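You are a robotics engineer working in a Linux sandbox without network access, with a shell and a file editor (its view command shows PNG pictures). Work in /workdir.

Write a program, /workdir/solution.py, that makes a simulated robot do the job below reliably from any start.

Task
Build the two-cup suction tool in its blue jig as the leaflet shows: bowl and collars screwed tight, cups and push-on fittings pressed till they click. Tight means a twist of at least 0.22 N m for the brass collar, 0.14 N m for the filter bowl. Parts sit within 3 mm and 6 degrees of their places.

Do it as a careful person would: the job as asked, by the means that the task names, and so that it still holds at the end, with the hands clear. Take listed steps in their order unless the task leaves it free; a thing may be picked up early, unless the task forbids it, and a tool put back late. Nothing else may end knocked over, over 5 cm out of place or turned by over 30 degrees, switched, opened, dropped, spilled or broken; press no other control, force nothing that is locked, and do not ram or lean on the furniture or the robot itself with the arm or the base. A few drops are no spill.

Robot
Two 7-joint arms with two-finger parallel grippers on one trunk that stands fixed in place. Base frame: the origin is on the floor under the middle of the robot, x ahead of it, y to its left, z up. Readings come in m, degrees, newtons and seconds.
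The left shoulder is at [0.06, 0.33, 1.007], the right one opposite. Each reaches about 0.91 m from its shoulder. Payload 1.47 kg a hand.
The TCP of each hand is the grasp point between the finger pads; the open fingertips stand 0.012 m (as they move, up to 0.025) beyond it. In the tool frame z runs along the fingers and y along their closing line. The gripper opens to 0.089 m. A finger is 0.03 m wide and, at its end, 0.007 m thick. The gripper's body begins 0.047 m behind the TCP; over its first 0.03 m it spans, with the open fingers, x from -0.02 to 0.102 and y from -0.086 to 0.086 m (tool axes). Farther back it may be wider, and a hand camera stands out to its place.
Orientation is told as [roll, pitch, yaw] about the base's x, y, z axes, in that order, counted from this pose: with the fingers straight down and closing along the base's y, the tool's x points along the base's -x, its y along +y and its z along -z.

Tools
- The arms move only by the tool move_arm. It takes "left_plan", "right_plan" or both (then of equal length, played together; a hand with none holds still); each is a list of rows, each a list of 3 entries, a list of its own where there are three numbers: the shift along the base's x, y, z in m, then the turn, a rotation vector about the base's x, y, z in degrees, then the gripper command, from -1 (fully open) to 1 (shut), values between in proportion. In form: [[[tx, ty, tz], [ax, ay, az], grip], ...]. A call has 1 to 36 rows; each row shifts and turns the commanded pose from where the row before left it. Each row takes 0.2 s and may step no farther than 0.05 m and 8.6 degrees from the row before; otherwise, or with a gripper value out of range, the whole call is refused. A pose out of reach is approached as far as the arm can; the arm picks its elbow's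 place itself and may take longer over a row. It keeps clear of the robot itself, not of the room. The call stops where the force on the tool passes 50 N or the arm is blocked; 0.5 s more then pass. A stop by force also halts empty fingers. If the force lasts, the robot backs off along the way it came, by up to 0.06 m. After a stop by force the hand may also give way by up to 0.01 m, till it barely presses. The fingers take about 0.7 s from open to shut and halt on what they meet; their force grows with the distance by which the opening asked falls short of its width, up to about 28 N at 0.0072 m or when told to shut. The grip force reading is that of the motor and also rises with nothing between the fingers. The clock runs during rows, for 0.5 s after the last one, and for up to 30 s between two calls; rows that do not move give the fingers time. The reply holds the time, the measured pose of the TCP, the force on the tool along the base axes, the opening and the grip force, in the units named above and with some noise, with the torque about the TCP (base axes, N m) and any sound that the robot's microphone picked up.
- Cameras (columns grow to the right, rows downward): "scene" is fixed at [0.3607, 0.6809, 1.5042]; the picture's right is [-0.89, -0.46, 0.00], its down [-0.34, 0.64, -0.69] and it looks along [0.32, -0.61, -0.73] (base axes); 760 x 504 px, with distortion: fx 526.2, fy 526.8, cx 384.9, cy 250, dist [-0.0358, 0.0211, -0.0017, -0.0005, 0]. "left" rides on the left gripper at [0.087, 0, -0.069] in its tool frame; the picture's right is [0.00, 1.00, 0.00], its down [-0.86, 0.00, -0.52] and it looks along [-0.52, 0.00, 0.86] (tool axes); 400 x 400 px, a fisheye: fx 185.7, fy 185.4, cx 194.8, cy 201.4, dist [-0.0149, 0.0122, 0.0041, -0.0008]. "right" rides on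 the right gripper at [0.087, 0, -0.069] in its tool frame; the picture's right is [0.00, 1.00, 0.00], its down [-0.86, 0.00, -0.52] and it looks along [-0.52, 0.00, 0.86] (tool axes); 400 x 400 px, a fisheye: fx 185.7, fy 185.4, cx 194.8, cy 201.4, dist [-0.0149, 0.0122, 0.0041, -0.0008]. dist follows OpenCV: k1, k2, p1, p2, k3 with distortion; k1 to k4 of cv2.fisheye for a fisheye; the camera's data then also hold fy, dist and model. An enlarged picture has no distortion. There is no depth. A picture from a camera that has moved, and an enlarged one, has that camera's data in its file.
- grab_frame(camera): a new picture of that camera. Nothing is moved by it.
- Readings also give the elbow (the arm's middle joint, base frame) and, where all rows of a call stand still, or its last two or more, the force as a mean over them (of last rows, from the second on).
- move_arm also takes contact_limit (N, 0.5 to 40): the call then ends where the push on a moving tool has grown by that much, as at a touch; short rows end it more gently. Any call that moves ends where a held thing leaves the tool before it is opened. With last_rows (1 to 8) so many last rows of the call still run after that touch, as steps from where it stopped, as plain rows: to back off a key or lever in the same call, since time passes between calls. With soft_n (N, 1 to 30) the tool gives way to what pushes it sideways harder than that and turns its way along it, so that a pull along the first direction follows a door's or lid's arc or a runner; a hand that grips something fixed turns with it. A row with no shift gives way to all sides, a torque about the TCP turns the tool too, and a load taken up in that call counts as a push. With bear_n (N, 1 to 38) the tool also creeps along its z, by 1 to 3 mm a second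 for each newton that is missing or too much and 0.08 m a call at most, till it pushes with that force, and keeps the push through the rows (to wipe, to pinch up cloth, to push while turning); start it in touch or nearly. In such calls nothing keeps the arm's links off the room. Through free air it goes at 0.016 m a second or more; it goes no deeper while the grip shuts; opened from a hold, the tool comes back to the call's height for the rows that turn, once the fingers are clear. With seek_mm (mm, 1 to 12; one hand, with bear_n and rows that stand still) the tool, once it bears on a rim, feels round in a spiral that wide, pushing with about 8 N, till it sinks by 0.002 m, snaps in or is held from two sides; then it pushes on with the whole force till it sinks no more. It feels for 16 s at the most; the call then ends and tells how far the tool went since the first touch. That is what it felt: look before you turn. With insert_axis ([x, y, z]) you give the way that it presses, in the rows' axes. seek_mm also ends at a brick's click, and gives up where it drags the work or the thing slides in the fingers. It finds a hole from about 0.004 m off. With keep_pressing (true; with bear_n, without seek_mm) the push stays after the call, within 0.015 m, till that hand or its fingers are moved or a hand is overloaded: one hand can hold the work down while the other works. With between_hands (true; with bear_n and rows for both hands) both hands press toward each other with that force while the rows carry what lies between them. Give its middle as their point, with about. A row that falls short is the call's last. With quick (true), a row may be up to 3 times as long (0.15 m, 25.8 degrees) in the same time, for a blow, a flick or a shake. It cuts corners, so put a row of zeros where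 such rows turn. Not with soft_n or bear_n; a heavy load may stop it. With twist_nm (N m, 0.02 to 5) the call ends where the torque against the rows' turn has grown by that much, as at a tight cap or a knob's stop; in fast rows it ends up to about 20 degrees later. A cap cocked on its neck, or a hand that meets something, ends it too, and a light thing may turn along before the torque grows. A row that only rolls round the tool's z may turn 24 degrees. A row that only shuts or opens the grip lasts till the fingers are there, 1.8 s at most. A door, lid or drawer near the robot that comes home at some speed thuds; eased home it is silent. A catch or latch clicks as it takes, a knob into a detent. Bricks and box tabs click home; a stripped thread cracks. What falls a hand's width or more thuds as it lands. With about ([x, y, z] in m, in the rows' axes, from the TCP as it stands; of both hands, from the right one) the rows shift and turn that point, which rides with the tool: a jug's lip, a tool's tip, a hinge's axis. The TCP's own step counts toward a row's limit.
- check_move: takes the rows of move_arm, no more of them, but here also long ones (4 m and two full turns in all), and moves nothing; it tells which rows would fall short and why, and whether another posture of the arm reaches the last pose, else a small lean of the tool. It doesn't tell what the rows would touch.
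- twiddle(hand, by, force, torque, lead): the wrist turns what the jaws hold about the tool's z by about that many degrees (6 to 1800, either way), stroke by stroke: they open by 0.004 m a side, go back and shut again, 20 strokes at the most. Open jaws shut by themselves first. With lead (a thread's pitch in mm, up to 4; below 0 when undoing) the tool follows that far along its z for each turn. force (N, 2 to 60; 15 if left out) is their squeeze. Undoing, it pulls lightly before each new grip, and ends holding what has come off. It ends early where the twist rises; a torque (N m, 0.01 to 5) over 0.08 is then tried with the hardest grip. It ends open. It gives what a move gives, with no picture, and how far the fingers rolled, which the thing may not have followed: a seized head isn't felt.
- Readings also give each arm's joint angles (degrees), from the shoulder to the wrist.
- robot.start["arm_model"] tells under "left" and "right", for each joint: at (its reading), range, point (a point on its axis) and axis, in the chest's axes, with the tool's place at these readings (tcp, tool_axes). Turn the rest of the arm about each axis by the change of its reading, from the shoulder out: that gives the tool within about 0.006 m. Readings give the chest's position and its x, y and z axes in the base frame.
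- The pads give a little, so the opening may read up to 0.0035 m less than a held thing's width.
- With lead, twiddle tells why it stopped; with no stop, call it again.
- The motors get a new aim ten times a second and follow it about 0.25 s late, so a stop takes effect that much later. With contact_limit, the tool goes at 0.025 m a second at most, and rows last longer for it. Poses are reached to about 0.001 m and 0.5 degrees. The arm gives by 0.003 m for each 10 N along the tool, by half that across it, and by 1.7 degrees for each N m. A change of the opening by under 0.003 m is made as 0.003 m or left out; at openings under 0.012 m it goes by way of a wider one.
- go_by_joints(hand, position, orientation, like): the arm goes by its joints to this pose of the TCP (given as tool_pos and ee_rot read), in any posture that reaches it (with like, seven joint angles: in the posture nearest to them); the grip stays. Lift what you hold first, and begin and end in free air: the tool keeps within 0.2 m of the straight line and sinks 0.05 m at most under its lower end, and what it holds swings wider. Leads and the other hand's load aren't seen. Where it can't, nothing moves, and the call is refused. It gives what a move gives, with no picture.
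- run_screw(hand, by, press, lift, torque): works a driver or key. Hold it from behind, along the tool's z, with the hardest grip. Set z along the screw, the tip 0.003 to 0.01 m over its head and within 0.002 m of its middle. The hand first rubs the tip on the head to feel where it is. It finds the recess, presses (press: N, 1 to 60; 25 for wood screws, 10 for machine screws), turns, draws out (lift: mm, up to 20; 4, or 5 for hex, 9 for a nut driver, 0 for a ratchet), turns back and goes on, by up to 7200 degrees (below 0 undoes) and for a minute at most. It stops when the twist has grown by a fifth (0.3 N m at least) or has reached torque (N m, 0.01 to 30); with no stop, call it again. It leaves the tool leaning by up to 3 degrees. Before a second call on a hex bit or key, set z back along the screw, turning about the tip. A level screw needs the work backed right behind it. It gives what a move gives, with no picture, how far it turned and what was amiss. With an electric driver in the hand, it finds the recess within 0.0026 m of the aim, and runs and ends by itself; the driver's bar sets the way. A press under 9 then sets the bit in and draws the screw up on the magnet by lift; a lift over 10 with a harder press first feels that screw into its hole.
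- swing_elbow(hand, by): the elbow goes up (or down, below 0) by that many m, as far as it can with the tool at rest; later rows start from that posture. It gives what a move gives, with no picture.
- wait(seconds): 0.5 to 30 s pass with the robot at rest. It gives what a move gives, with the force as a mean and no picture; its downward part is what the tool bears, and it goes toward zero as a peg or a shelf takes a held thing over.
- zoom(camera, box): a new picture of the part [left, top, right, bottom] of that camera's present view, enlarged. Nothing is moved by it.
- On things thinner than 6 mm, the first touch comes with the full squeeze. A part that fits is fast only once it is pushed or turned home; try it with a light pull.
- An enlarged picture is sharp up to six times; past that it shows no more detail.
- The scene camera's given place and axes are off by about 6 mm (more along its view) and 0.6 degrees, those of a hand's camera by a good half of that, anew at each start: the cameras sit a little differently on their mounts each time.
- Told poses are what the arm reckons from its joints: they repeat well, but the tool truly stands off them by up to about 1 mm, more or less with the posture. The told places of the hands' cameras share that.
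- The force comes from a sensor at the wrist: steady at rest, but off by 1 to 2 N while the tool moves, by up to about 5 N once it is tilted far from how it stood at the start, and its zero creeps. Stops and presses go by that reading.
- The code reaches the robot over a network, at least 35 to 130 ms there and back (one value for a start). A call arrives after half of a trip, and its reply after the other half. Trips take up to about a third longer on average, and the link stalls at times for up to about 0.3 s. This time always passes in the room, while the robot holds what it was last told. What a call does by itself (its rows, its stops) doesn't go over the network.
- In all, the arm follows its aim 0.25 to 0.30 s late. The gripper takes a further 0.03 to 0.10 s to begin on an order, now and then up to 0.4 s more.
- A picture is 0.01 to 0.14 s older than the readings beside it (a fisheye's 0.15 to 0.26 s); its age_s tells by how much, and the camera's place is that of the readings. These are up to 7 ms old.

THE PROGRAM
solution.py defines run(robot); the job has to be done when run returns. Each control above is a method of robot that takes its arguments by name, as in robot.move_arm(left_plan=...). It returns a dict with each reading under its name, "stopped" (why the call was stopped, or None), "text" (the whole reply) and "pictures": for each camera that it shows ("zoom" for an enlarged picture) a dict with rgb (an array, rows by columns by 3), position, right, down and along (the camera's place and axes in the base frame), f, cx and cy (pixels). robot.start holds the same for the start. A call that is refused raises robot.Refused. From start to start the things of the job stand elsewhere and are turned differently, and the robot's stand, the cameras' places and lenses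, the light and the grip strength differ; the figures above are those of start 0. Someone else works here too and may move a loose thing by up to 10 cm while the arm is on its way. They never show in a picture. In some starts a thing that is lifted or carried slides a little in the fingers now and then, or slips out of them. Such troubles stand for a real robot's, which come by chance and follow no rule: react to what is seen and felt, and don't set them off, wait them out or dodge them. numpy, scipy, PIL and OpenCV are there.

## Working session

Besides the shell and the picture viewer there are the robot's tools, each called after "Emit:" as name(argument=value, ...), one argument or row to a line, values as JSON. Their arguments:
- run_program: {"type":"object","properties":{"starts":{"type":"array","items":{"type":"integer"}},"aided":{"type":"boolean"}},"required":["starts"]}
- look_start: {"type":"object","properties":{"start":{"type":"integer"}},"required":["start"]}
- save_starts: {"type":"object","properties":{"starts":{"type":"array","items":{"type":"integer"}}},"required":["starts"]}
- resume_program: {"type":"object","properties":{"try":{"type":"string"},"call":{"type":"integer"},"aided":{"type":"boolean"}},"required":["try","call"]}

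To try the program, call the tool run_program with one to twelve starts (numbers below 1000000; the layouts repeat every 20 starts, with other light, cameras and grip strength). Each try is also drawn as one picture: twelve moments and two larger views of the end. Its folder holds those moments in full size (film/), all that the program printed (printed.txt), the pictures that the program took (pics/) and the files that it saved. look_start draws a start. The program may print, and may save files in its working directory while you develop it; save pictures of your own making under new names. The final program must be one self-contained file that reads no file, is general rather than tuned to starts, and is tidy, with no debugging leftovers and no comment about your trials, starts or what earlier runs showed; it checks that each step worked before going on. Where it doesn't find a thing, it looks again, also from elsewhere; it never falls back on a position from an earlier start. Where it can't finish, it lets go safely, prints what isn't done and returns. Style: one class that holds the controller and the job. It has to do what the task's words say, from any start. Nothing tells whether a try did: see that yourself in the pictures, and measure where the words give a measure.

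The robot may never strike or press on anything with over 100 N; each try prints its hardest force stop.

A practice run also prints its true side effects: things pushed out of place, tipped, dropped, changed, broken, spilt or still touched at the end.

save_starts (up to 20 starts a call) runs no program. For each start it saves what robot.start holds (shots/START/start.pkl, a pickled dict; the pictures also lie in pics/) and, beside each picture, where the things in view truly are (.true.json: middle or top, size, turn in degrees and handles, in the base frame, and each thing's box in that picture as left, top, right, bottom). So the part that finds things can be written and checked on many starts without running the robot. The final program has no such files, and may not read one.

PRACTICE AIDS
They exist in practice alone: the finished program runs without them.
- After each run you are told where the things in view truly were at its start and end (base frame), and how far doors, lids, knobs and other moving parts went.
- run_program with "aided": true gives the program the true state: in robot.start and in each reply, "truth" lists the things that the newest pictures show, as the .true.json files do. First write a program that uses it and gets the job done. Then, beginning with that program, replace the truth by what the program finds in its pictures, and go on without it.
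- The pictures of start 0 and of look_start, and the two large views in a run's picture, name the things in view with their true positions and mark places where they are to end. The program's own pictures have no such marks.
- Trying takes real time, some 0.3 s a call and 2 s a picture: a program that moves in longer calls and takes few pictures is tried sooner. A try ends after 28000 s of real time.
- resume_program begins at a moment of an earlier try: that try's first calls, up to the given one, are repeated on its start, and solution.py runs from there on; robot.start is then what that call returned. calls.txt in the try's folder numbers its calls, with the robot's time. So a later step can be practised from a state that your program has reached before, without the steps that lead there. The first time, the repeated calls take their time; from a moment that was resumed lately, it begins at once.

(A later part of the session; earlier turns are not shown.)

```bash
cd /workdir/dev/src; cat p6_plan.py
```

```text
    # ---- planning: which hand takes a part, how, and where to

    def yaws(self, hand, point, first=0.0, spacing=15.0):
        """The yaws of a series that a wrist can take at a point."""
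        least = heading(point - self.arms[hand].shoulder) + 15
        return np.arange(least + (first - least) % spacing, least + 330, spacing)

    def strain(self, hand, poses):
        """How hard it is for an arm to come down to poses, and how like they are to ones that went wrong."""
        low, high = self.solve(hand, np.vstack([poses, raised(poses, HOVER + 0.02)]))[1].reshape(2, -1)
        alike = [(np.abs(poses - pose) < (0.06, 0.06, 1, 25, 12)).all(1) for other, pose in self.shunned if other == hand]
        return np.maximum(low, high) + 2.5 * sum(alike)

    def crowding(self, pose, width, without=(), heights=(0, 0.012, 0.025, 0.04, 0.055, HOVER)):
        """How tight it is for a hand to come down to a pose: infinite where it would touch something."""
        points = hand_points(round(width / MM))
        poses = pose + np.outer(heights, np.eye(5)[2])
        if self.clearance(poses[:1], points[::5], without, MM)[0] < 0:
            return np.inf
        pads, rest = (self.clearance(poses, points[which], without).min() for which in (points[:, 2] > -0.02, points[:, 2] <= -0.02))
        if pads < 0.0002 or rest < 0.003:
            return np.inf
        return max(1 - pads / 0.006, 0) ** 2 + 3 * max(1 - rest / 0.012, 0) ** 2

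    @staticmethod
    def cheapest(options, extra, most=60):
        """The option that costs least with an extra that is slow to reckon, or None."""
        best = None
        for option in sorted((o for o in options if np.isfinite(o.cost)), key=lambda o: o.cost)[:most]:
            if best and option.cost >= best.cost:
                break
            option.cost += extra(option)
            if option.cost < (best.cost if best else np.inf):
                best = option
        return best

    def approach(self, grasp, part):
        """Chooses how far the fingers open for a grasp, and tells how tight that is."""
        for spare, cost in ((0.016, 0), (0.009, 1.5)):
            grasp.opening = grasp.width + spare
            cost += self.crowding(grasp.pose, grasp.opening, [part])
            if np.isfinite(cost):
                break
        return cost

    def grasps(self, part, tipping=False, thorough=False):
        """The best grasp of a part for each hand, each tilt and, unless it stands on a round end, each side."""
        known, found = KINDS[part.kind], []
        standing = known.round and abs(part.axes[2, 2]) > 0.5
        level = [axis for axis in range(2 if tipping else 3) if abs(part.axes[2, axis]) < 0.5]
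        tilts = TIPPING_TILTS if tipping else STEEP_TILTS if thorough else TILTS
        for hand in HANDS:
            groups = []
            for axis, tilt in product(level[:1] if standing else level, tilts):
                yaws = self.yaws(hand, part.position, heading(part.axes[:, axis]) + 90, 15 if standing else 180)
                options = [pinch(part, yaw, tilt, tipping, offset) for yaw in yaws for offset in OFFSETS[:6 if thorough else 1]]
                if tipping and abs(part.axes[2, 2]) < 0.5:
                    options = [o for o in options if o.normal[2] > 0.9 or (known.either_way and o.normal[2] < -0.9)]
                for option in options:
                    option.hand, option.part = hand, part
                    option.cost = (max(-tilt, 0) / 45) ** 2 + (0 if tipping else (tilt / 35) ** 2) + 2 * (axis == 2)
                    option.cost += np.count_nonzero(option.offset)
                groups.append(options)
            every = [option for options in groups for option in options]
            if every:
                for option, strain in zip(every, self.strain(hand, np.array([option.pose for option in every]))):
                    option.cost += strain
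            found += [self.cheapest(options, lambda option: self.approach(option, part), 140) for options in groups]
        return list(filter(None, found))

    def site_poses(self, hand, site, grasp, spacing=15.0):
        """The poses at which a held part is let down on its site."""
        point, first = self.on_bar(site, site.rest).position, 0.0
        if not KINDS[site.kind].round:
            first, spacing = heading(self.jig.axes[:, 0]) + 90 * (abs(grasp.held.axes[1, 0]) > 0.5), 180
        return setting(grasp.held, grasp.normal, point, self.yaws(hand, point, first, spacing))

    def letting_go(self, option, site, width):
        """Chooses how far above its site a part is let go, and tells what that costs."""
        slides = site.twist is None and site.entry - site.rest > 0.03
        costs = {}
        for drop in (0, 0.002, 0.008, 0.015, 0.022, 0.03) if slides else (0,):
            heights = np.arange(drop, max(site.entry - site.rest + 0.03, HOVER), 0.012)
            costs[drop] = 60 * drop + max(self.crowding(option.pose, width + spare, [site], heights) for spare in (0, 0.012))
            if costs[drop] < 60 * drop + 1:
                break
        option.drop = min(costs, key=costs.get)
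        return costs[option.drop]

    def direct_move(self, part, site):
        """The best way to take an upright part straight to its site, or None."""
        def place(grasp):
            poses = self.site_poses(grasp.hand, site, grasp)
            options = [Record(pose=pose, cost=strain + abs(pose[3] - grasp.pose[3]) / 400)
                       for pose, strain in zip(poses, self.strain(grasp.hand, poses))]
            grasp.goal = self.cheapest(options, lambda option: self.letting_go(option, site, grasp.width))
            return grasp.goal.cost if grasp.goal else np.inf

        return self.cheapest(self.grasps(part), place)

    def spots(self, part):
        """Free points on the table before and beside the jig, with what each costs."""
        x, y = np.meshgrid(np.arange(self.table.front + 0.055, self.jig.position[0] + 0.06, 0.015),
                           self.jig.position[1] + np.arange(-0.42, 0.42, 0.015))
        points = np.stack([x.ravel(), y.ravel(), np.full(x.size, self.table.z)], 1)
        room = self.gap(points[:, None] + 0.004 * UP, self.obstacles([part]), 0.075)
        costs = 4 * (1 - room / 0.075) ** 2 + 8 * points[:, 1] ** 2 + 4 * np.maximum(points[:, 0] - 0.6, 0)
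        costs[room < KINDS[part.kind].girth.max() / 2 + 0.016] = np.inf
        chosen = []
        while np.isfinite(costs).any() and len(chosen) < 16:
            chosen.append((points[costs.argmin()], costs.min()))
            costs[np.linalg.norm(points - chosen[-1][0], axis=1) < 0.045] = np.inf
        return chosen

    def outlook(self, part, instead, site):
        """What it would cost to get on with a part that rested elsewhere."""
        loose, self.loose = self.loose, [part] + [other for other in self.loose if other is not instead]
        if upright(part):
            costs = [move.cost for move in filter(None, [self.direct_move(part, site)])]
        else:
            later = 5 if abs(part.axes[2, 2]) < 0.5 else 15
            costs = [later + grasp.cost for grasp in self.grasps(part, True)]
        self.loose = loose
        return min(costs, default=40)

    def staging_move(self, grasps, site):
        """The best way to put a part down on the table, so that it can be got on with, or None."""
        options, outlooks = [], {}
        spots = self.spots(grasps[0].part) if grasps else []
        for grasp in sorted(grasps, key=lambda grasp: grasp.cost)[:5]:
            trials = [(index, yaw) for index, (point, _) in enumerate(spots) for yaw in self.yaws(grasp.hand, point, spacing=20)]
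            if not trials:
                continue
            indices, yaws = map(np.array, zip(*trials))
            poses = setting(grasp.held, grasp.normal, np.array([spots[i][0] for i in indices]), yaws)
            for index, pose, strain in zip(indices, poses, self.strain(grasp.hand, poses)):
                result = in_room(grasp.held, pose[:3], attitude(pose))
                facing = 0 if KINDS[result.kind].either_way else 1 + result.axes[0, 2]
                cost = grasp.cost + spots[index][1] + strain + facing + abs(pose[3] - grasp.pose[3]) / 400
                options.append(Record(grasp=grasp, pose=pose, result=result, index=index, cost=cost))

        def extra(option):
            grasp, result = option.grasp, option.result
            cost = self.crowding(option.pose, grasp.width + 0.014, [grasp.part])
            plain = KINDS[result.kind].round and abs(result.axes[2, 2]) > 0.5
            key = (option.index, *np.round(result.axes[2]), 0 if plain else round(option.pose[3]))
            if np.isfinite(cost) and key not in outlooks:
                outlooks[key] = self.outlook(result, grasp.part, site) if len(outlooks) < 8 else np.inf
            return cost + outlooks.get(key, np.inf)

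        best = self.cheapest(options, extra, 400)
        if best:
            best.grasp.goal, best.grasp.cost = best, best.cost
        return best and best.grasp

    def dragging(self, part, site):
        """The best way to drag a part under the fingertips to where a hand can take it, or None."""
        block, points, options = solids_of(part)[0], self.cargo(part), []
        rolls = block.round and abs(part.axes[2, 2]) < 0.5
        tips = block.half[0] if rolls else site.tips
        top = block.centre + (np.abs(block.axes[2]) @ block.half) * (0.87 if rolls else 1) * UP
        for hand in HANDS:
            yaws = self.yaws(hand, part.position, heading(part.axes[:, 2]), 180 if rolls else 15)
            poses = touching(top, tips, yaws, STEEP_TILTS)
            options += [Record(hand=hand, part=part, pose=pose, opening=tips, cost=strain + self.crowding(pose, tips, [part]))
                        for pose, strain in zip(poses, self.strain(hand, poses)) if np.isfinite(strain)]
        options = sorted((option for option in options if np.isfinite(option.cost)), key=lambda option: option.cost)[:6]
        moves, solids = [], self.obstacles([part])
        for far, angle in product((0.03, 0.055, 0.08, 0.11), range(0, 360, 20)):
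            way = far * turn([0, 0, angle])[:, 0]
            steps = np.linspace(0, 1, 12)[:, None] * way
            room = self.gap(points + steps[:, None], solids, 0.004)
            if room.min() >= min(room[0], 0.002) and self.on_table(middle(part) + way, 0.05):
                moves += [Record(**{**vars(option), "cost": option.cost + 20 * far}, way=way, steps=steps) for option in options]

        def extra(move):
            poses = move.pose + np.pad(move.steps, ((0, 0), (0, 2)))
            cost = max(self.crowding(pose, tips, [part], (0,)) for pose in poses) + self.crowding(poses[-1], tips, [part])
            cost += self.strain(move.hand, poses[-1:])[0]
            if np.isfinite(cost) and tuple(move.way) not in outlooks:
                moved_on = shifted(part, np.append(move.way / MM, (0, 0, 0)), part.position)
                loose, self.loose = self.loose, [other for other in self.loose if other is not part]
                outlooks[tuple(move.way)], self.loose = min([grasp.cost for grasp in self.grasps(moved_on)] + [30]), loose
            return cost + outlooks.get(tuple(move.way), np.inf)

        outlooks = {}
        return self.cheapest(moves, extra, 400)

    def relocation(self, part, site):
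        """The best way to bring a part as it rests to a better spot, or None."""
        grasps = self.grasps(part)
        if min((grasp.cost for grasp in grasps), default=np.inf) > 6:
            grasps = self.grasps(part, thorough=True)
        return self.staging_move(grasps, site) or self.dragging(part, site)

    def next_move(self, part, site):
        """The next transfer that brings a part nearer to its site, or None."""
        best = self.direct_move(part, site) if upright(part) else self.staging_move(self.grasps(part, True), site)
        if best and best.cost < (6 if upright(part) else 11):
            return best
        other = self.relocation(part, site)
        return other if other and (not best or other.cost < best.cost - 1) else best

    def look_ahead(self):
        """Marks the newly found parts that will be hard to get at once the steps before theirs are done."""
        loose, steps, self.steps = self.loose, self.steps, leaflet_steps()
        for sites in self.steps:
            for part in loose:
                if part.kind == sites[0].kind and not hasattr(part, "urgency"):
                    part.urgency = 3 * (min((grasp.cost for grasp in self.grasps(part)), default=np.inf) > 6)
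            self.loose = [part for part in self.loose if part.kind != sites[0].kind]
            for site in sites:
                site.foot = site.seat
        self.loose, self.steps = loose, steps

    def stroke(self, site):
        """The hand and the row of poses with which a threaded part is turned farthest, or None."""
        part, options = self.on_bar(site, site.rest), []
        for hand, tilt in product(HANDS, TILTS):
            grasp = pinch(part, 0, tilt)
            poses = self.site_poses(hand, site, grasp, 10)[::-1]
            strain = self.strain(hand, poses)
            options.append(Record(hand=hand, grasp=grasp, poses=poses, strain=strain,
                                  cost=20 / max((strain < 3).sum(), 1e-9) + abs(tilt) / 30))

        def shortening(option):
            heights = (site.seat - site.rest, 0, 0.02)
            free = [strain < 3 and self.crowding(pose, option.grasp.width + 0.01, [site], heights) < 2
                    for pose, strain in zip(option.poses, option.strain)]
            ends = np.flatnonzero(np.diff([False, *free, False])).reshape(-1, 2)
            first, last = max(ends, key=lambda end: end[1] - end[0], default=(0, 0))
            option.poses = option.poses[first:last]
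            return 20 / (last - first) - 20 / len(np.flatnonzero(option.strain < 3)) if last - first > 3 else np.inf

        return self.cheapest(options, shortening)

    def push(self, site):
        """The hand and the pose with which the fingertips bear on a part's top, or None."""
        part, options = self.on_bar(site, site.foot), []
        block = solids_of(part)[0]
        for hand in HANDS:
            poses = touching(block.centre + block.half[2] * UP, site.tips, self.yaws(hand, part.position), TILTS)
            options += [Record(hand=hand, pose=pose, cost=strain + (pose[4] / 20) ** 2 + 0.5 * self.arms[hand].parked
                               + abs(pose[3] - self.pose(hand)[3]) / 400) for pose, strain in zip(poses, self.strain(hand, poses))]
        return self.cheapest(options, lambda option: self.crowding(option.pose, site.tips, [site]), 150)
```

```bash
cd /workdir/dev/src; cat p7_act.py
```

```text
    # ---- handling: picking up, putting down, fitting, pressing and screwing

    def lower(self, hand, level, pace=0.0015):
        """Lets the tool down to a height or till it touches; tells whether it met nothing."""
        return self.shift(hand, min(level - self.pose(hand)[2], 0) * UP, pace, contact_limit=5)

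    def hover(self, hand, pose, opening):
        """Brings an empty hand above a pose, its fingers at an opening."""
        narrower = opening < self.width(hand)
        if narrower:
            self.grip(hand, opening)
        self.travel(hand, raised(pose, HOVER))
        if not narrower:
            self.grip(hand, opening)

    def rise(self, hand, height=HOVER):
        """Lifts a hand straight up; an empty one goes on when the fingers only leave what they touched."""
        goal = raised(self.pose(hand), height)
        while not self.line(hand, goal, 0.02):
            if self.arms[hand].load is not None or "left the tool" not in self.now["stopped"]:
                raise RuntimeError(f"the {hand} hand was stopped as it rose: {self.now['stopped']}")

    def bear_down(self, hand, most, enough):
        """Presses straight down, a little harder each time, up to a force or till it is enough.

        The arm's give would take the tool outward; it is kept over its spot as by a soft spring.
        """
        start = self.tool(hand)[0]
        aim, inward = start, unit((self.arms[hand].shoulder - start) * (1, 1, 0))
        while not enough() and self.felt(hand)[0, 2] < most and aim[2] > start[2] - 0.05:
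            aside = 0.7 * (start - self.tool(hand)[0]) + self.felt(hand)[0] / 3000
            nudge = aside * (1, 1, 0) + 0.002 * (0.2 * inward - UP)
            if not self.shift(hand, nudge):
                return
            aim = aim + nudge
            self.note("bear", (self.tool(hand)[0] - start) / MM, self.felt(hand)[0])
        self.shift(hand, self.tool(hand)[0] - aim, 0.01)

    def holding(self, hand):
        arm = self.arms[hand]
        return self.width(hand) > arm.opening + 0.0015 and self.now[hand + "_finger_force"] > 4

    def check_grip(self, hand):
        if not self.holding(hand):
            raise RuntimeError(f"the {self.arms[hand].load.kind} has left the fingers")

    def clasp(self, hand, kind, width):
        """Shuts the fingers on a part, and checks that they hold something of its width."""
        self.grip(hand, width - KINDS[kind].squeeze)
        if not self.holding(hand) or abs(self.width(hand) + KINDS[kind].give - width) > 0.004:
            self.grip(hand, width + 0.012)
            raise RuntimeError(f"the fingers did not close on the {kind}")

    def look_again(self, move):
        """Looks at a part from above; tells by how much it has turned, or None if it no longer lies as planned."""
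        part, planned = move.part, copy(move.part)
        self.hover(move.hand, move.pose, move.opening)
        if not self.on_bench(part):
            return 0.0
        part.weight = 0.0
        self.take_in(self.zoom(move.hand, self.square(middle(part), 0.06)))
        if not any(part is other for other in self.loose) or part.kind != planned.kind:
            return None
        if np.abs(part.axes[2]) @ np.abs(planned.axes[2]) < 0.9 or upright(part) != upright(planned):
            return None
        if KINDS[part.kind].round and abs(part.axes[2, 2]) > 0.5:
            return 0.0
        axis = np.abs(planned.axes.T @ attitude(move.pose)[:, 1]).argmax()
        twist = wrap(2 * (heading(part.axes[:, axis]) - heading(planned.axes[:, axis]))) / 2
        return twist if abs(twist) < 15 else None

    def on_bench(self, part):
        """Whether a loose part rests on the table, not on the bar."""
        return middle(part)[2] < self.table.z + BAR_TOP

    def pick(self, move):
        """Lifts a part; tells whether it still lay as planned."""
        hand, part, twist = move.hand, move.part, self.look_again(move)
        if twist is None:
            return False
        grasp = pinch(part, move.pose[3] + twist, move.pose[4], move.tipping, move.offset)
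        flipped = not KINDS[part.kind].either_way and abs(grasp.normal[2] - move.normal[2]) > 0.5
        if flipped or not np.isfinite(self.crowding(grasp.pose, move.opening, [part])):
            return False
        others = [other for other in self.loose if other is not part]
        self.line(hand, raised(grasp.pose, 0.05))
        self.line(hand, grasp.pose, 0.005, contact_limit=6)
        if self.pose(hand)[2] > grasp.pose[2] + 0.003:
            self.rise(hand)
            raise RuntimeError(f"the fingers met something on their way down to the {part.kind}")
        self.loose = others
        self.clasp(hand, part.kind, grasp.width)
        self.arms[hand].load, self.arms[hand].move, move.normal = in_hand(part, *self.tool(hand)), move, grasp.normal
        self.rise(hand)
        return True

    def drag(self, move):
        """Bears lightly on a part and slides it over the table; tells whether it still lay as planned."""
        hand, part, before = move.hand, move.part, middle(move.part)
        twist = self.look_again(move)
        pose = move.pose + np.append(middle(part) - before, (twist or 0, 0))
        if twist is None or not np.isfinite(self.crowding(pose, move.opening, [part])):
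            return False
        self.line(hand, raised(pose, 0.03))
        self.tare(hand)
        self.line(hand, raised(pose, 0.004), 0.005, contact_limit=5)
        self.lower(hand, pose[2] - 0.005, 0.001)
        if abs(self.pose(hand)[2] - pose[2]) < 0.004:
            self.shift(hand, -0.004 * UP, 0.002)
            self.shift(hand, move.way, 0.004, contact_limit=12)
            part.position = part.position + (self.pose(hand) - pose)[:3] * (1, 1, 0)
        self.rise(hand)
        part.weight = 0.0
        self.look_at(middle(part) * (1, 1, 0) + self.table.z * UP)
        return np.linalg.norm(middle(part) - before) > 0.01

    def round_load(self, hand):
        """Points round the held part, with room for it to have slid."""
        return np.vstack([skin(s, 0.02) for s in solids_of(in_room(self.arms[hand].load, *self.tool(hand)), margin=0.005)])

    def check_load(self, hand, view):
        """Measures in a picture how the part sits in the fingers."""
        arm = self.arms[hand]
        self.check_grip(hand)
        body, axes = in_room(arm.load, *view.tool), view.tool[1]
        pivot = middle(body)

        def where(edge, change):
            return pixels(view, moved(edge.points, change, pivot, axes))

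        edge = self.edges(view, solids_of(body, "look"))
        start = self.search(edge, where, np.array([(x, y, 0, 0, 0, 0) for x, y in product(range(-4, 5), (-1, 0, 1))]))
        change, share = self.fit([edge], where, [3, 1.5, 0.3, 0, 1, 0], start, (3, 2, 2, 1.5))
        self.note("load", body.kind, change, share)
        trust = 1 if share > 0.55 and np.linalg.norm(change) > 2.5 else 0.4 * (share > 0.45)
        arm.load = in_hand(shifted(body, trust * change, pivot, axes), *view.tool)

    def check_bar(self, view):
        """Measures in a picture where the bar is as its hand sees it."""
        load, parts = self.arms[view.hand].load, self.mounted()
        solids = solids_of(self.jig, "look") + [s for part in parts for s in solids_of(part, "look")]
        others = placed(STAND, self.jig.position, self.jig.axes)
        others += [] if load is None else solids_of(in_room(load, *view.tool), margin=0.001)

        def where(edge, change):
            return pixels(view, moved(edge.points, change, self.jig.position))

        edge = self.edges(view, solids, others)
        start = self.search(edge, where, np.pad(grid(4, 0.8, 2), ((0, 0), (0, 4))))
        change, share = self.fit([edge], where, [3, 3, 0.2, 0, 0, 0], start, (3, 2, 2, 1.5))
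        self.note("bar", len(edge.points), change, share)
        if share > 0.4:
            self.jig = shifted(self.jig, change * (1, 1, 0, 0, 0, 0), self.jig.position)

    def put_down(self, move):
        """Sets the held part on the table."""
        hand, arm, normal, yaw = move.hand, self.arms[move.hand], move.normal, move.goal.pose[3]
        point = np.append(middle(move.goal.result)[:2], self.table.z)
        self.travel(hand, raised(setting(arm.load, normal, point, [yaw])[0], HOVER))
        self.check_load(hand, self.zoom(hand, self.round_load(hand)))
        pose = setting(arm.load, normal, point, [yaw])[0]
        self.line(hand, raised(pose, 0.04))
        if self.line(hand, raised(pose, 0.004), 0.005, contact_limit=5):
            self.lower(hand, pose[2] - 0.004, 0.001)
        self.check_grip(hand)
        short = self.pose(hand)[2] - pose[2]
        if short > 0.011:
            self.rise(hand)
            raise RuntimeError(f"something is in the way where the {arm.load.kind} is to be put down")
        part = in_room(arm.load, *self.tool(hand))
        part.position, part.weight, part.urgency = part.position - short * UP, 0.0, 0
        self.let_go(hand, 0.014)
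        self.loose.append(part)
        self.rise(hand)

    def let_go(self, hand, spare):
        arm = self.arms[hand]
        self.grip(hand, (self.width(hand) if arm.load is None else arm.move.width) + spare)
        arm.load = None

    def sight(self, hand, site, above):
        """Looks at a site's pin and the held part together, from a pose backed off from the pin."""
        load, axes = self.arms[hand].load, attitude(above)
        pin = drum(7, (-6, 0))
        pin.centre += self.on_bar(site, site.entry if site.kind != "bowl" else 0.009).position
        marks = skin(pin, 0.007)
        for back, up in ((0.03, 0.01), (0.045, 0.01), (0.06, 0.01), (0.08, 0.01), (0.06, 0.04), (0.03, 0.06), (0, 0.06)):
            pose = raised(above, up) - np.append(back * axes[:, 2], (0, 0))
            blocked = hidden(marks, pose[:3] + axes @ CAMERA_AT, solids_of(in_room(load, pose[:3], axes), margin=0.002))
            if (not blocked.any() or back > 0.07 or up > 0.01) and self.clearance(pose[None], self.outline(hand))[0] > 0.008:
                if self.travel(hand, pose, must=False):
                    break
        else:
            raise RuntimeError(f"the {hand} arm cannot bring the {site.kind} over its place")
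        view = self.zoom(hand, np.vstack([self.round_load(hand), self.square(pin.centre, 0.018)]))
        self.check_load(hand, view)
        self.check_bar(view)

    def aim(self, hand, point):
        """Brings the middle of the held part over a point, at its present height."""
        for _ in range(3):
            miss = (point - middle(in_room(self.arms[hand].load, *self.tool(hand)))) * (1, 1, 0)
            if np.linalg.norm(miss) < 0.0002:
                break
            self.shift(hand, miss)

    def sink(self, hand, level, entry):
        """Lowers a held part over a pin, with a gentle push where it catches; tells how much is left."""
        stages = ((entry - 0.004, 0.0012), (level + 0.003, 0.005), (level - 0.002, 0.0012))
        while True:
            free = all(self.lower(hand, stop, pace) for stop, pace in stages if stop < self.pose(hand)[2])
            caught = self.pose(hand)[2]
            self.note("sink", free, (caught - level) / MM, self.felt(hand)[0])
            if free or caught < level + 0.001:
                break
            self.bear_down(hand, 10, lambda: self.pose(hand)[2] < max(caught - 0.003, level))
            if self.pose(hand)[2] > caught - 0.002:
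                break
        return self.pose(hand)[2] - level

    def fit_on(self, move, site):
        """Lets the held part down on its pin and leaves it there."""
        hand, arm, yaw = move.hand, self.arms[move.hand], move.goal.pose[3]
        depth = site.entry - site.rest
        clear, top = depth + 0.007, depth

        def goal():
            return setting(arm.load, move.normal, self.on_bar(site, site.rest).position, [yaw])[0]

        self.sight(hand, site, raised(goal(), clear))
        self.travel(hand, raised(goal(), clear))
        self.tare(hand)
        self.clicked = False
        for offset in PECKS:
            self.aim(hand, self.on_bar(site, 0).position + offset)
            left = self.sink(hand, goal()[2] + move.goal.drop, goal()[2] + depth)
            self.check_grip(hand)
            top = max(top, left + move.goal.drop)
            if left < max(top - site.bite - move.goal.drop, 0.0017):
                break
            self.shift(hand, (goal()[2] + top + 0.003 - self.pose(hand)[2]) * UP, 0.005)
        else:
            raise RuntimeError(f"the {site.kind} does not go over its pin")
        self.let_go(hand, 0.012)
        site.foot = site.rest
        self.rise(hand, max(HOVER, clear + 0.006))
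        if not (site.click and self.clicked):
            self.inspect(hand, site)

    def come_down(self, hand, site, pose, opening):
        """Brings the open fingers over a mounted part, corrected by a look at it; tells the new pose."""
        self.hover(hand, pose, opening)
        before = self.on_bar(site, site.foot)
        self.check_bar(self.zoom(hand, self.square(middle(before), 0.04)))
        pose = pose + np.append(self.on_bar(site, site.foot).position - before.position, (0, 0))
        self.line(hand, raised(pose, 0.03))
        self.tare(hand)
        return pose

    def press(self, site):
        """Presses a part down with the fingertips: a push fit till it clicks, another part gently."""
        push = self.push(site)
        if push is None:
            raise RuntimeError(f"no hand can press the {site.kind}")
        hand, pose = push.hand, self.come_down(push.hand, site, push.pose, site.tips)
        level = pose[2] + site.rest - site.foot
        self.line(hand, raised(pose, 0.004), 0.005, contact_limit=5)
        self.sink(hand, level, pose[2])
        if site.click:
            self.bear_down(hand, 45, lambda: self.clicked or self.pose(hand)[2] < level - 0.012)
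        self.rise(hand)
        if site.click and not self.clicked:
            raise RuntimeError(f"the {site.kind} did not click")
        site.foot = site.seat
        if not site.click:
            self.inspect(hand, site)

    def screw(self, site):
        """Turns a threaded part down, stroke by stroke, till it takes the twist.

        It turns fast under the robot's guard, and in small steps once that has felt a twist.
        """
        stroke = self.stroke(site)
        if stroke is None:
            raise RuntimeError(f"no hand can turn the {site.kind}")
        hand, width, first, last = stroke.hand, stroke.grasp.width, stroke.poses[0, 3], stroke.poses[-1, 3]
        self.come_down(hand, site, raised(stroke.poses[0], site.foot - site.rest), width + 0.012)
        axis, lead = self.on_bar(site, 0).position, (site.rest - site.seat) / site.run
        idle, twists, wary = [], [], 0

        def twist():
            force, torque = self.felt(hand)
            return torque[2] + np.cross(self.tool(hand)[0] - axis, force)[2]

        def tight():
            return len(twists) > 2 and np.mean(twists[-3:]) > site.twist

        for _ in range(int((site.run + 540) / (first - last)) + 2):
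            yaws = np.linspace(self.pose(hand)[3], first, int(abs(first - self.pose(hand)[3]) / 8) + 2)[1:]
            poses = setting(stroke.grasp.held, UP, axis + site.foot * UP, yaws)
            if not (self.move(hand, poses) if idle else self.line(hand, poses[-1], 0.005, contact_limit=6)):
                raise RuntimeError(f"the fingers met something beside the {site.kind}")
            idle = idle[-5:] + [twist()]
            self.clasp(hand, site.kind, width)
            seating = -0.0005 * UP
            while self.pose(hand)[3] > last + 2.5 and not tight():
                yaw, give = self.pose(hand)[3], self.felt(hand)[0] * (1, 1, 0) / 9000
                axis += give
                pace = 2 if wary else 4 if site.foot < site.seat + 150 * lead else 8
                count = 1 if wary else int(np.ceil(min(yaw - last, 140) / pace))
                pace = min(pace, (yaw - last) / count)
                rows = [((give + seating) / count - pace * lead * UP, -pace * UP)] * count
                about = ((axis - self.tool(hand)[0]) * (1, 1, 0)).tolist()
                free = self.play(hand, rows, about=about, **({} if wary else {"twist_nm": 0.13}))
                self.arms[hand].yaw, seating = yaw - count * pace / 2, 0 * UP
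                site.foot = max(site.foot - (yaw - self.pose(hand)[3]) * lead, site.seat)
                twists = twists + [twist() - np.mean(idle)] if wary else []
                wary = 6 if not free or np.mean(twists[-3:] or 0) > 0.06 else max(wary - 1, 0)
                self.note("turn", self.pose(hand)[3], (site.foot - site.seat) / lead, twist() - np.mean(idle), self.felt(hand)[0], free)
            self.grip(hand, width + 0.012)
            idle.append(twist())
            if tight():
                break
        self.rise(hand)
        if not tight():
            raise RuntimeError(f"the {site.kind} does not come tight")
        early, site.foot = site.foot > site.seat + 0.002, site.seat
        if early:
            self.inspect(hand, site)

    def measure(self, view, site):
        """The share of a mounted part's edges that a picture shows, and the height of its foot there."""
        others = solids_of(self.jig, "look") + [s for other in self.mounted([site]) for s in solids_of(other, "look")]
        spread, found = [0.7, 0.7, 2, 0, 0, 2 * (not KINDS[site.kind].round)], [(0.0, site.foot)]

        def where(edge, change):
            return pixels(view, moved(edge.points, change, middle(part)))

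        for level in np.arange(site.foot, site.entry + 0.003, 0.002):
            part = self.on_bar(site, level)
            edge = self.edges(view, solids_of(part, "look"), others)
            if len(edge.points) > 30:
                change, share = self.fit([edge], where, spread, reaches=(4, 3, 2, 1.5))
                found.append((share - 0.04 * np.linalg.norm(change[:2]) - 0.15 * (level > site.foot), level + change[2] * MM))
        return max(found)

    def inspect(self, hand, site):
        """Looks whether a part sits on its pin as low as it should; in doubt, also from other sides."""
        part, looks = self.on_bar(site, site.foot), [(0.0, site.foot)]
        corners = np.vstack([self.square(part.position, 0.035), self.square(part.position + 0.04 * UP, 0.03)])
        for bearings in (None, (100, 120, 140), (220, 240, 260)):
            if bearings is None or self.look_aslant(hand, middle(part), bearings):
                looks.append(self.measure(self.zoom(hand, corners), site))
                share, level = looks[-1]
                self.note("inspect", site.kind, share, (level - site.foot) / MM)
                if share > 0.53 and level < site.foot + 0.003:
                    return
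        share, level = max(looks)
        if share > 0.42:
            site.foot = level if level > site.foot + 0.003 else site.foot
        elif site.foot >= site.rest:
            site.foot, self.last_seen = None, part.position
            if site.entry - site.rest < 0.04:
                part.weight, part.urgency = 0.0, 1
                self.loose.append(part)
            raise RuntimeError(f"the {site.kind} does not sit well on its pin")
```

```bash
cd /workdir/dev/src; cat p8_job.py x_log.py x_res.py x_run.py
```

```text
    # ---- the job

    def get_bearings(self):
        """Finds the jig, the leaflet and the table's edge, and how both hand cameras sit."""
        for hand in HANDS:
            self.park(hand)
        stances = (("left", 0.70, 0.06), ("right", 0.70, 0.0), ("left", 0.62, 0.28), ("right", 0.62, -0.2))
        for hand, x, y in stances:
            point = np.array([x, y, self.table.z])
            if self.look_down(hand, point, 0.46):
                overview = self.zoom(hand, self.square(point, 0.42))
                self.jig = self.jig or self.find_jig(overview)
                self.leaflet = self.jig and self.find_leaflet(overview)
                if self.leaflet:
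                    break
        if self.jig is None:
            raise RuntimeError("the jig is not to be seen")
        self.table.front = self.find_front(overview)
        self.table.sides = self.jig.position[1] + np.array([-0.71, 0.71])
        for hand in sorted(HANDS, key=lambda hand: hand != overview.hand):
            self.calibrate(hand)
            if hand == overview.hand:
                self.table.front = self.find_front(self.corrected(overview, self.arms[hand].eye))
                self.leaflet = self.find_leaflet(overview) or self.leaflet
            self.survey(hand)

    def look_at(self, point, height=0.36, half=0.17, hands=None, bearings=(150, 180, 210)):
        """Takes in the table round a point from above, with the nearer hand if it can."""
        for hand in hands or sorted(HANDS, key=lambda hand: np.linalg.norm(point - self.arms[hand].shoulder)):
            if self.arms[hand].load is None and self.look_down(hand, point, height, bearings):
                self.take_in(self.zoom(hand, self.square(point, half)))
                return

    def survey(self, hand, offset=0.0, bearings=(150, 180, 210)):
        """Takes in a hand's half of the table."""
        side = 1 if hand == "left" else -1
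        for x, y in ((0.09, 0.13), (0.09, 0.42), (-0.14, 0.42), (-0.14, 0.14)):
            point = self.jig.position + (x, side * (y + offset), -BAR_TOP)
            self.look_at(point, hands=[hand], bearings=bearings)

    def choose(self, sites):
        """A loose part for one of a step's open sites, and that site."""
        wanted = [site for site in sites if site.foot is None]
        parts = sorted((part for part in self.loose if part.kind == wanted[0].kind), key=lambda part: -part.weight)
        parts = sorted(parts[:len(wanted)], key=lambda part: -(part.position @ self.jig.axes[:, 1]))
        if len(parts) == len(wanted):
            pairs = list(zip(parts, wanted))
        else:
            pairs = list(product(parts, wanted))
        return sorted(pairs, key=lambda pair: np.linalg.norm(pair[0].position - self.on_bar(pair[1], 0).position))

    def missing(self):
        """The kinds of which fewer parts are known than there are."""
        known = [body.kind for body in self.loose + self.mounted()]
        return [kind for kind, count in COUNTS.items() if known.count(kind) < count]

    def hunt(self, kind):
        """Looks for a part, first round where one was last seen and then all over the table."""
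        near, self.last_seen = self.last_seen, None
        looks = [] if near is None else [lambda: self.look_at(near * (1, 1, 0) + self.table.z * UP)]
        for offset, bearings in ((0, (150, 180, 210)), (-0.12, (60, 90, 270, 300)), (0.08, (30, 330))):
            looks += [lambda hand=hand, how=(offset, bearings): self.survey(hand, *how) for hand in HANDS]
        for look in looks:
            look()
            if kind not in self.missing():
                return True
        self.sought.add(kind)
        return False

    def advance(self, sites):
        """Does the next thing that a step of the leaflet needs."""
        for site in sites:
            if site.foot is not None and not site.done:
                if site.twist:
                    self.screw(site)
                elif site.click and self.clicked:
                    site.foot = site.seat
                elif site.click or site.foot > site.seat:
                    self.press(site)
                site.done = site.foot == site.seat
                return
        for kind in COUNTS:
            if kind in self.missing() and kind not in self.sought:
                self.hunt(kind)
        self.look_ahead()
        for part in [part for part in self.loose if part.urgency]:
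            site = next((site for later in self.steps for site in later if site.kind == part.kind and not site.done), None)
            move = site and self.relocation(part, site)
            part.urgency = part.urgency - 1 if move else 0
            if move:
                return self.transfer(move, site)
        pairs = self.choose(sites)
        for part, site in pairs:
            move = self.next_move(part, site)
            if move:
                return self.transfer(move, site)
        if pairs:
            self.look_at(pairs[0][0].position * (1, 1, 0) + self.table.z * UP)
            raise RuntimeError(f"no hand can take the {sites[0].kind}")
        if not self.hunt(sites[0].kind):
            raise RuntimeError(f"no loose {sites[0].kind} is to be seen")

    def transfer(self, move, site):
        """Takes or drags a part to another spot on the table, or takes it to its site."""
        self.last_seen = middle(move.part)
        self.note("move", move.hand, move.part.kind, move.pose, move.way if hasattr(move, "way") else move.goal.pose, move.cost)
        if not (self.drag(move) if hasattr(move, "way") else self.pick(move)):
            self.shunned.append((move.hand, move.pose))
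        elif hasattr(move, "way"):
            return
        elif hasattr(move.goal, "result"):
            self.put_down(move)
        else:
            self.fit_on(move, site)

    def free_hands(self, site):
        """Backs the hands off after a trouble, and puts down what they still hold."""
        for hand, arm in self.arms.items():
            if arm.parked:
                continue
            if arm.load is not None and not self.holding(hand):
                arm.load, self.last_seen = None, self.tool(hand)[0]
            if arm.load is None and self.holding(hand):
                self.let_go(hand, 0.02)
            for _ in range(3):
                if self.clearance(self.pose(hand)[None], self.outline(hand))[0] < 0.012:
                    self.rise(hand, 0.05)
            if arm.load is not None:
                arm.move.held, arm.move.cost = arm.load, 0.0
                if self.staging_move([arm.move], site) is None:
                    raise RuntimeError(f"there is no place to put the {arm.load.kind} down")
                self.put_down(arm.move)

    def recover(self, sites):
        """Gets ready to try again in another way, with a new look at a part that is half mounted."""
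        self.shunned += [self.errand] if self.errand else []
        self.free_hands(sites[0])
        for site in sites:
            if site.foot is not None and not site.done:
                self.inspect(self.errand[0], site)

    def carry_out(self, sites):
        """Works at a step of the leaflet till it is done, through troubles."""
        troubles, troubled, self.shunned = 0, False, []
        for _ in range(45):
            try:
                if troubled:
                    self.recover(sites)
                troubled = False
                self.advance(sites)
            except (RuntimeError, self.robot.Refused) as trouble:
                self.note("TROUBLE", trouble)
                troubles, troubled = troubles + 1, True
                if troubles > 7:
                    raise
            if all(site.done for site in sites):
                return
        raise RuntimeError(f"the {sites[0].kind} keeps getting away")

    def withdraw(self):
        """Puts down what the hands may hold and brings them clear, as far as that can be done."""
        for action in [lambda: self.free_hands(self.steps[0][0])] * 2 + [lambda hand=hand: self.park(hand) for hand in HANDS]:
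            try:
                action()
            except (RuntimeError, self.robot.Refused) as trouble:
                print(f"While withdrawing: {trouble}.")

    def build(self):
        """Does the whole job, and tells what is left undone."""
        try:
            if self.jig is None:
                self.get_bearings()
            for sites in self.steps:
                if not all(site.done for site in sites):
                    self.carry_out(sites)
        except (RuntimeError, self.robot.Refused) as trouble:
            print(f"Giving up: {trouble}.")
        self.withdraw()
        undone = [site.kind for sites in self.steps for site in sites if not site.done]
        print(f"Not done: {', '.join(undone)}." if undone else "The suction tool is built.")


import pickle, traceback, time as _time
np.set_printoptions(precision=3, suppress=True, linewidth=200)
NAMES={'guide bush':'bush','stem spring':'spring','stem sleeve':'sleeve','filter element':'filter','brass collar':'collar','bellows cup':'cup','filter bowl':'bowl','vacuum sensor':'sensor','vacuum ejector':'ejector','bronze silencer':'silencer'}
class Logged(Builder):
    def __init__(self, robot):
        self.log = []; self.truth = robot.start.get('truth'); self.notes = open('notes.txt', 'w'); self.states = {}
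        outer = self
        class Proxy:
            start = robot.start; Refused = robot.Refused
            def __getattr__(s, name):
                def f(**k):
                    r = getattr(robot, name)(**k)
                    if r.get('pictures'): outer.truth = r.get('truth')
                    outer.calls += 1
                    if r.get('stopped') and not any(w in r['stopped'] for w in ('torque grew', 'push', 'force on the tool changed')): outer.note('STOP', r['stopped'][:150])
                    h = [l for l in r['text'].splitlines() if 'heard' in l]
                    if h: outer.note('HEARD', h)
                    return r
                return f
        self.calls = 0
        super().__init__(Proxy())
    def note(self, *a):
        print(self.calls, round(self.now['time']), *[round(x, 3) if isinstance(x, float) else x for x in a], file=self.notes, flush=True)
    def state(self):
        return pickle.dumps({k: getattr(self, k, None) for k in ('arms', 'table', 'jig', 'leaflet', 'loose', 'steps', 'last_seen', 'clicked', 'sought', 'errand', 'shunned')})
    def view(self, hand, picture):
        pic = dict(picture); pic['rgb'] = cv2.imencode('.png', pic['rgb'])[1]
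        tag = [f.name for f in traceback.extract_stack() if f.name not in ('view', 'zoom')][-1]
        lens = {h: self.arms[h].lens for h in HANDS}
        for h in HANDS: self.arms[h].lens = lens[h] and {k: v for k, v in lens[h].items() if k in ('f', 'cx', 'cy')}
        self.log.append(dict(tag=tag, hand=hand, pic=pic, tool=self.tool(hand), width=self.width(hand), truth=self.truth,
                             q=self.now[hand + '_joint angles'], call=self.calls, state=self.state(), time=self.now['time']))
        return super().view(hand, picture)
    def take_in(self, view):
        super().take_in(view)
        T = [t for t in self.truth or [] if t['name'] in NAMES]
        for p in self.loose:
            if p.weight and T and getattr(p, 'told', None) is not p.position:
                p.told = p.position
                t = min(T, key=lambda t: np.linalg.norm(middle(p) - t['centre'])); e = (middle(p) - t['centre']) / MM
                if np.linalg.norm(e) > 3.5 or NAMES[t['name']] != p.kind: self.note('MISFIND', len(self.log) - 1, p.kind, t['name'], e, p.quality, p.weight)
    def check_bar(self, view):
        super().check_bar(view)
        T = [t for t in self.truth or [] if t['name'] == 'tool bar']
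        if T: self.note('barerr', ((self.jig.position - T[0]['centre']) / MM)[:2].round(1))
    def check_load(self, hand, view):
        p = in_room(self.arms[hand].load, *view.tool)
        super().check_load(hand, view)
        T = [t for t in self.truth or [] if NAMES.get(t['name']) == p.kind]
        if T:
            t = min(T, key=lambda t: np.linalg.norm(middle(p) - t['centre'])); e = (t['centre'] - middle(p)) / MM @ view.tool[1]
            tilt = t['tilt'] - np.degrees(np.arccos(np.clip(p.axes[2, 2], -1, 1)))
            self.note('SLID' if np.linalg.norm(e) > 2.5 or abs(tilt) > 3 else 'inhand', len(self.log) - 1, e.round(1), round(tilt))
    def screw(self, site):
        super().screw(site); self.note('screwed', site.kind, [(t['centre'], t['tilt']) for t in self.truth or [] if NAMES.get(t['name']) == site.kind])
    def advance(self, sites):
        self.states[self.calls] = self.state(); self.note('advance', sites[0].kind, len(self.loose))
        return super().advance(sites)
    def hunt(self, kind):
        self.note('HUNT', kind, self.last_seen); r = None
        try: r = super().hunt(kind); return r
        finally: self.note('HUNTED', r, [(t['centre'], t['tilt']) for t in self.truth or [] if NAMES.get(t['name']) == kind])
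    def save(self):
        pickle.dump(self.log, open('log.pkl', 'wb')); pickle.dump(self.states, open('states.pkl', 'wb'))

def resumed(robot, run, call):
    s = int(run.split('start')[1])
    start = dict(robot.start)
    start.setdefault('arm_model', pickle.load(open(f'/workdir/shots/{s % 20}/start.pkl', 'rb'))['arm_model'])
    class R:
        Refused = robot.Refused
        def __getattr__(self, n): return getattr(robot, n)
    r = R(); r.start = start
    b = Logged(r); b.calls = call
    states = pickle.load(open(f'/workdir/runs/{run}/states.pkl', 'rb'))
    vars(b).update(pickle.loads(states[max(k for k in states if k <= call)]))
    return b

def finish(b):
    try: b.build()
    except Exception as e:
        b.note(traceback.format_exc()); print('FAILED', b.calls, repr(e)[:150])
    b.save()

def run(robot):
    finish(Logged(robot))
```

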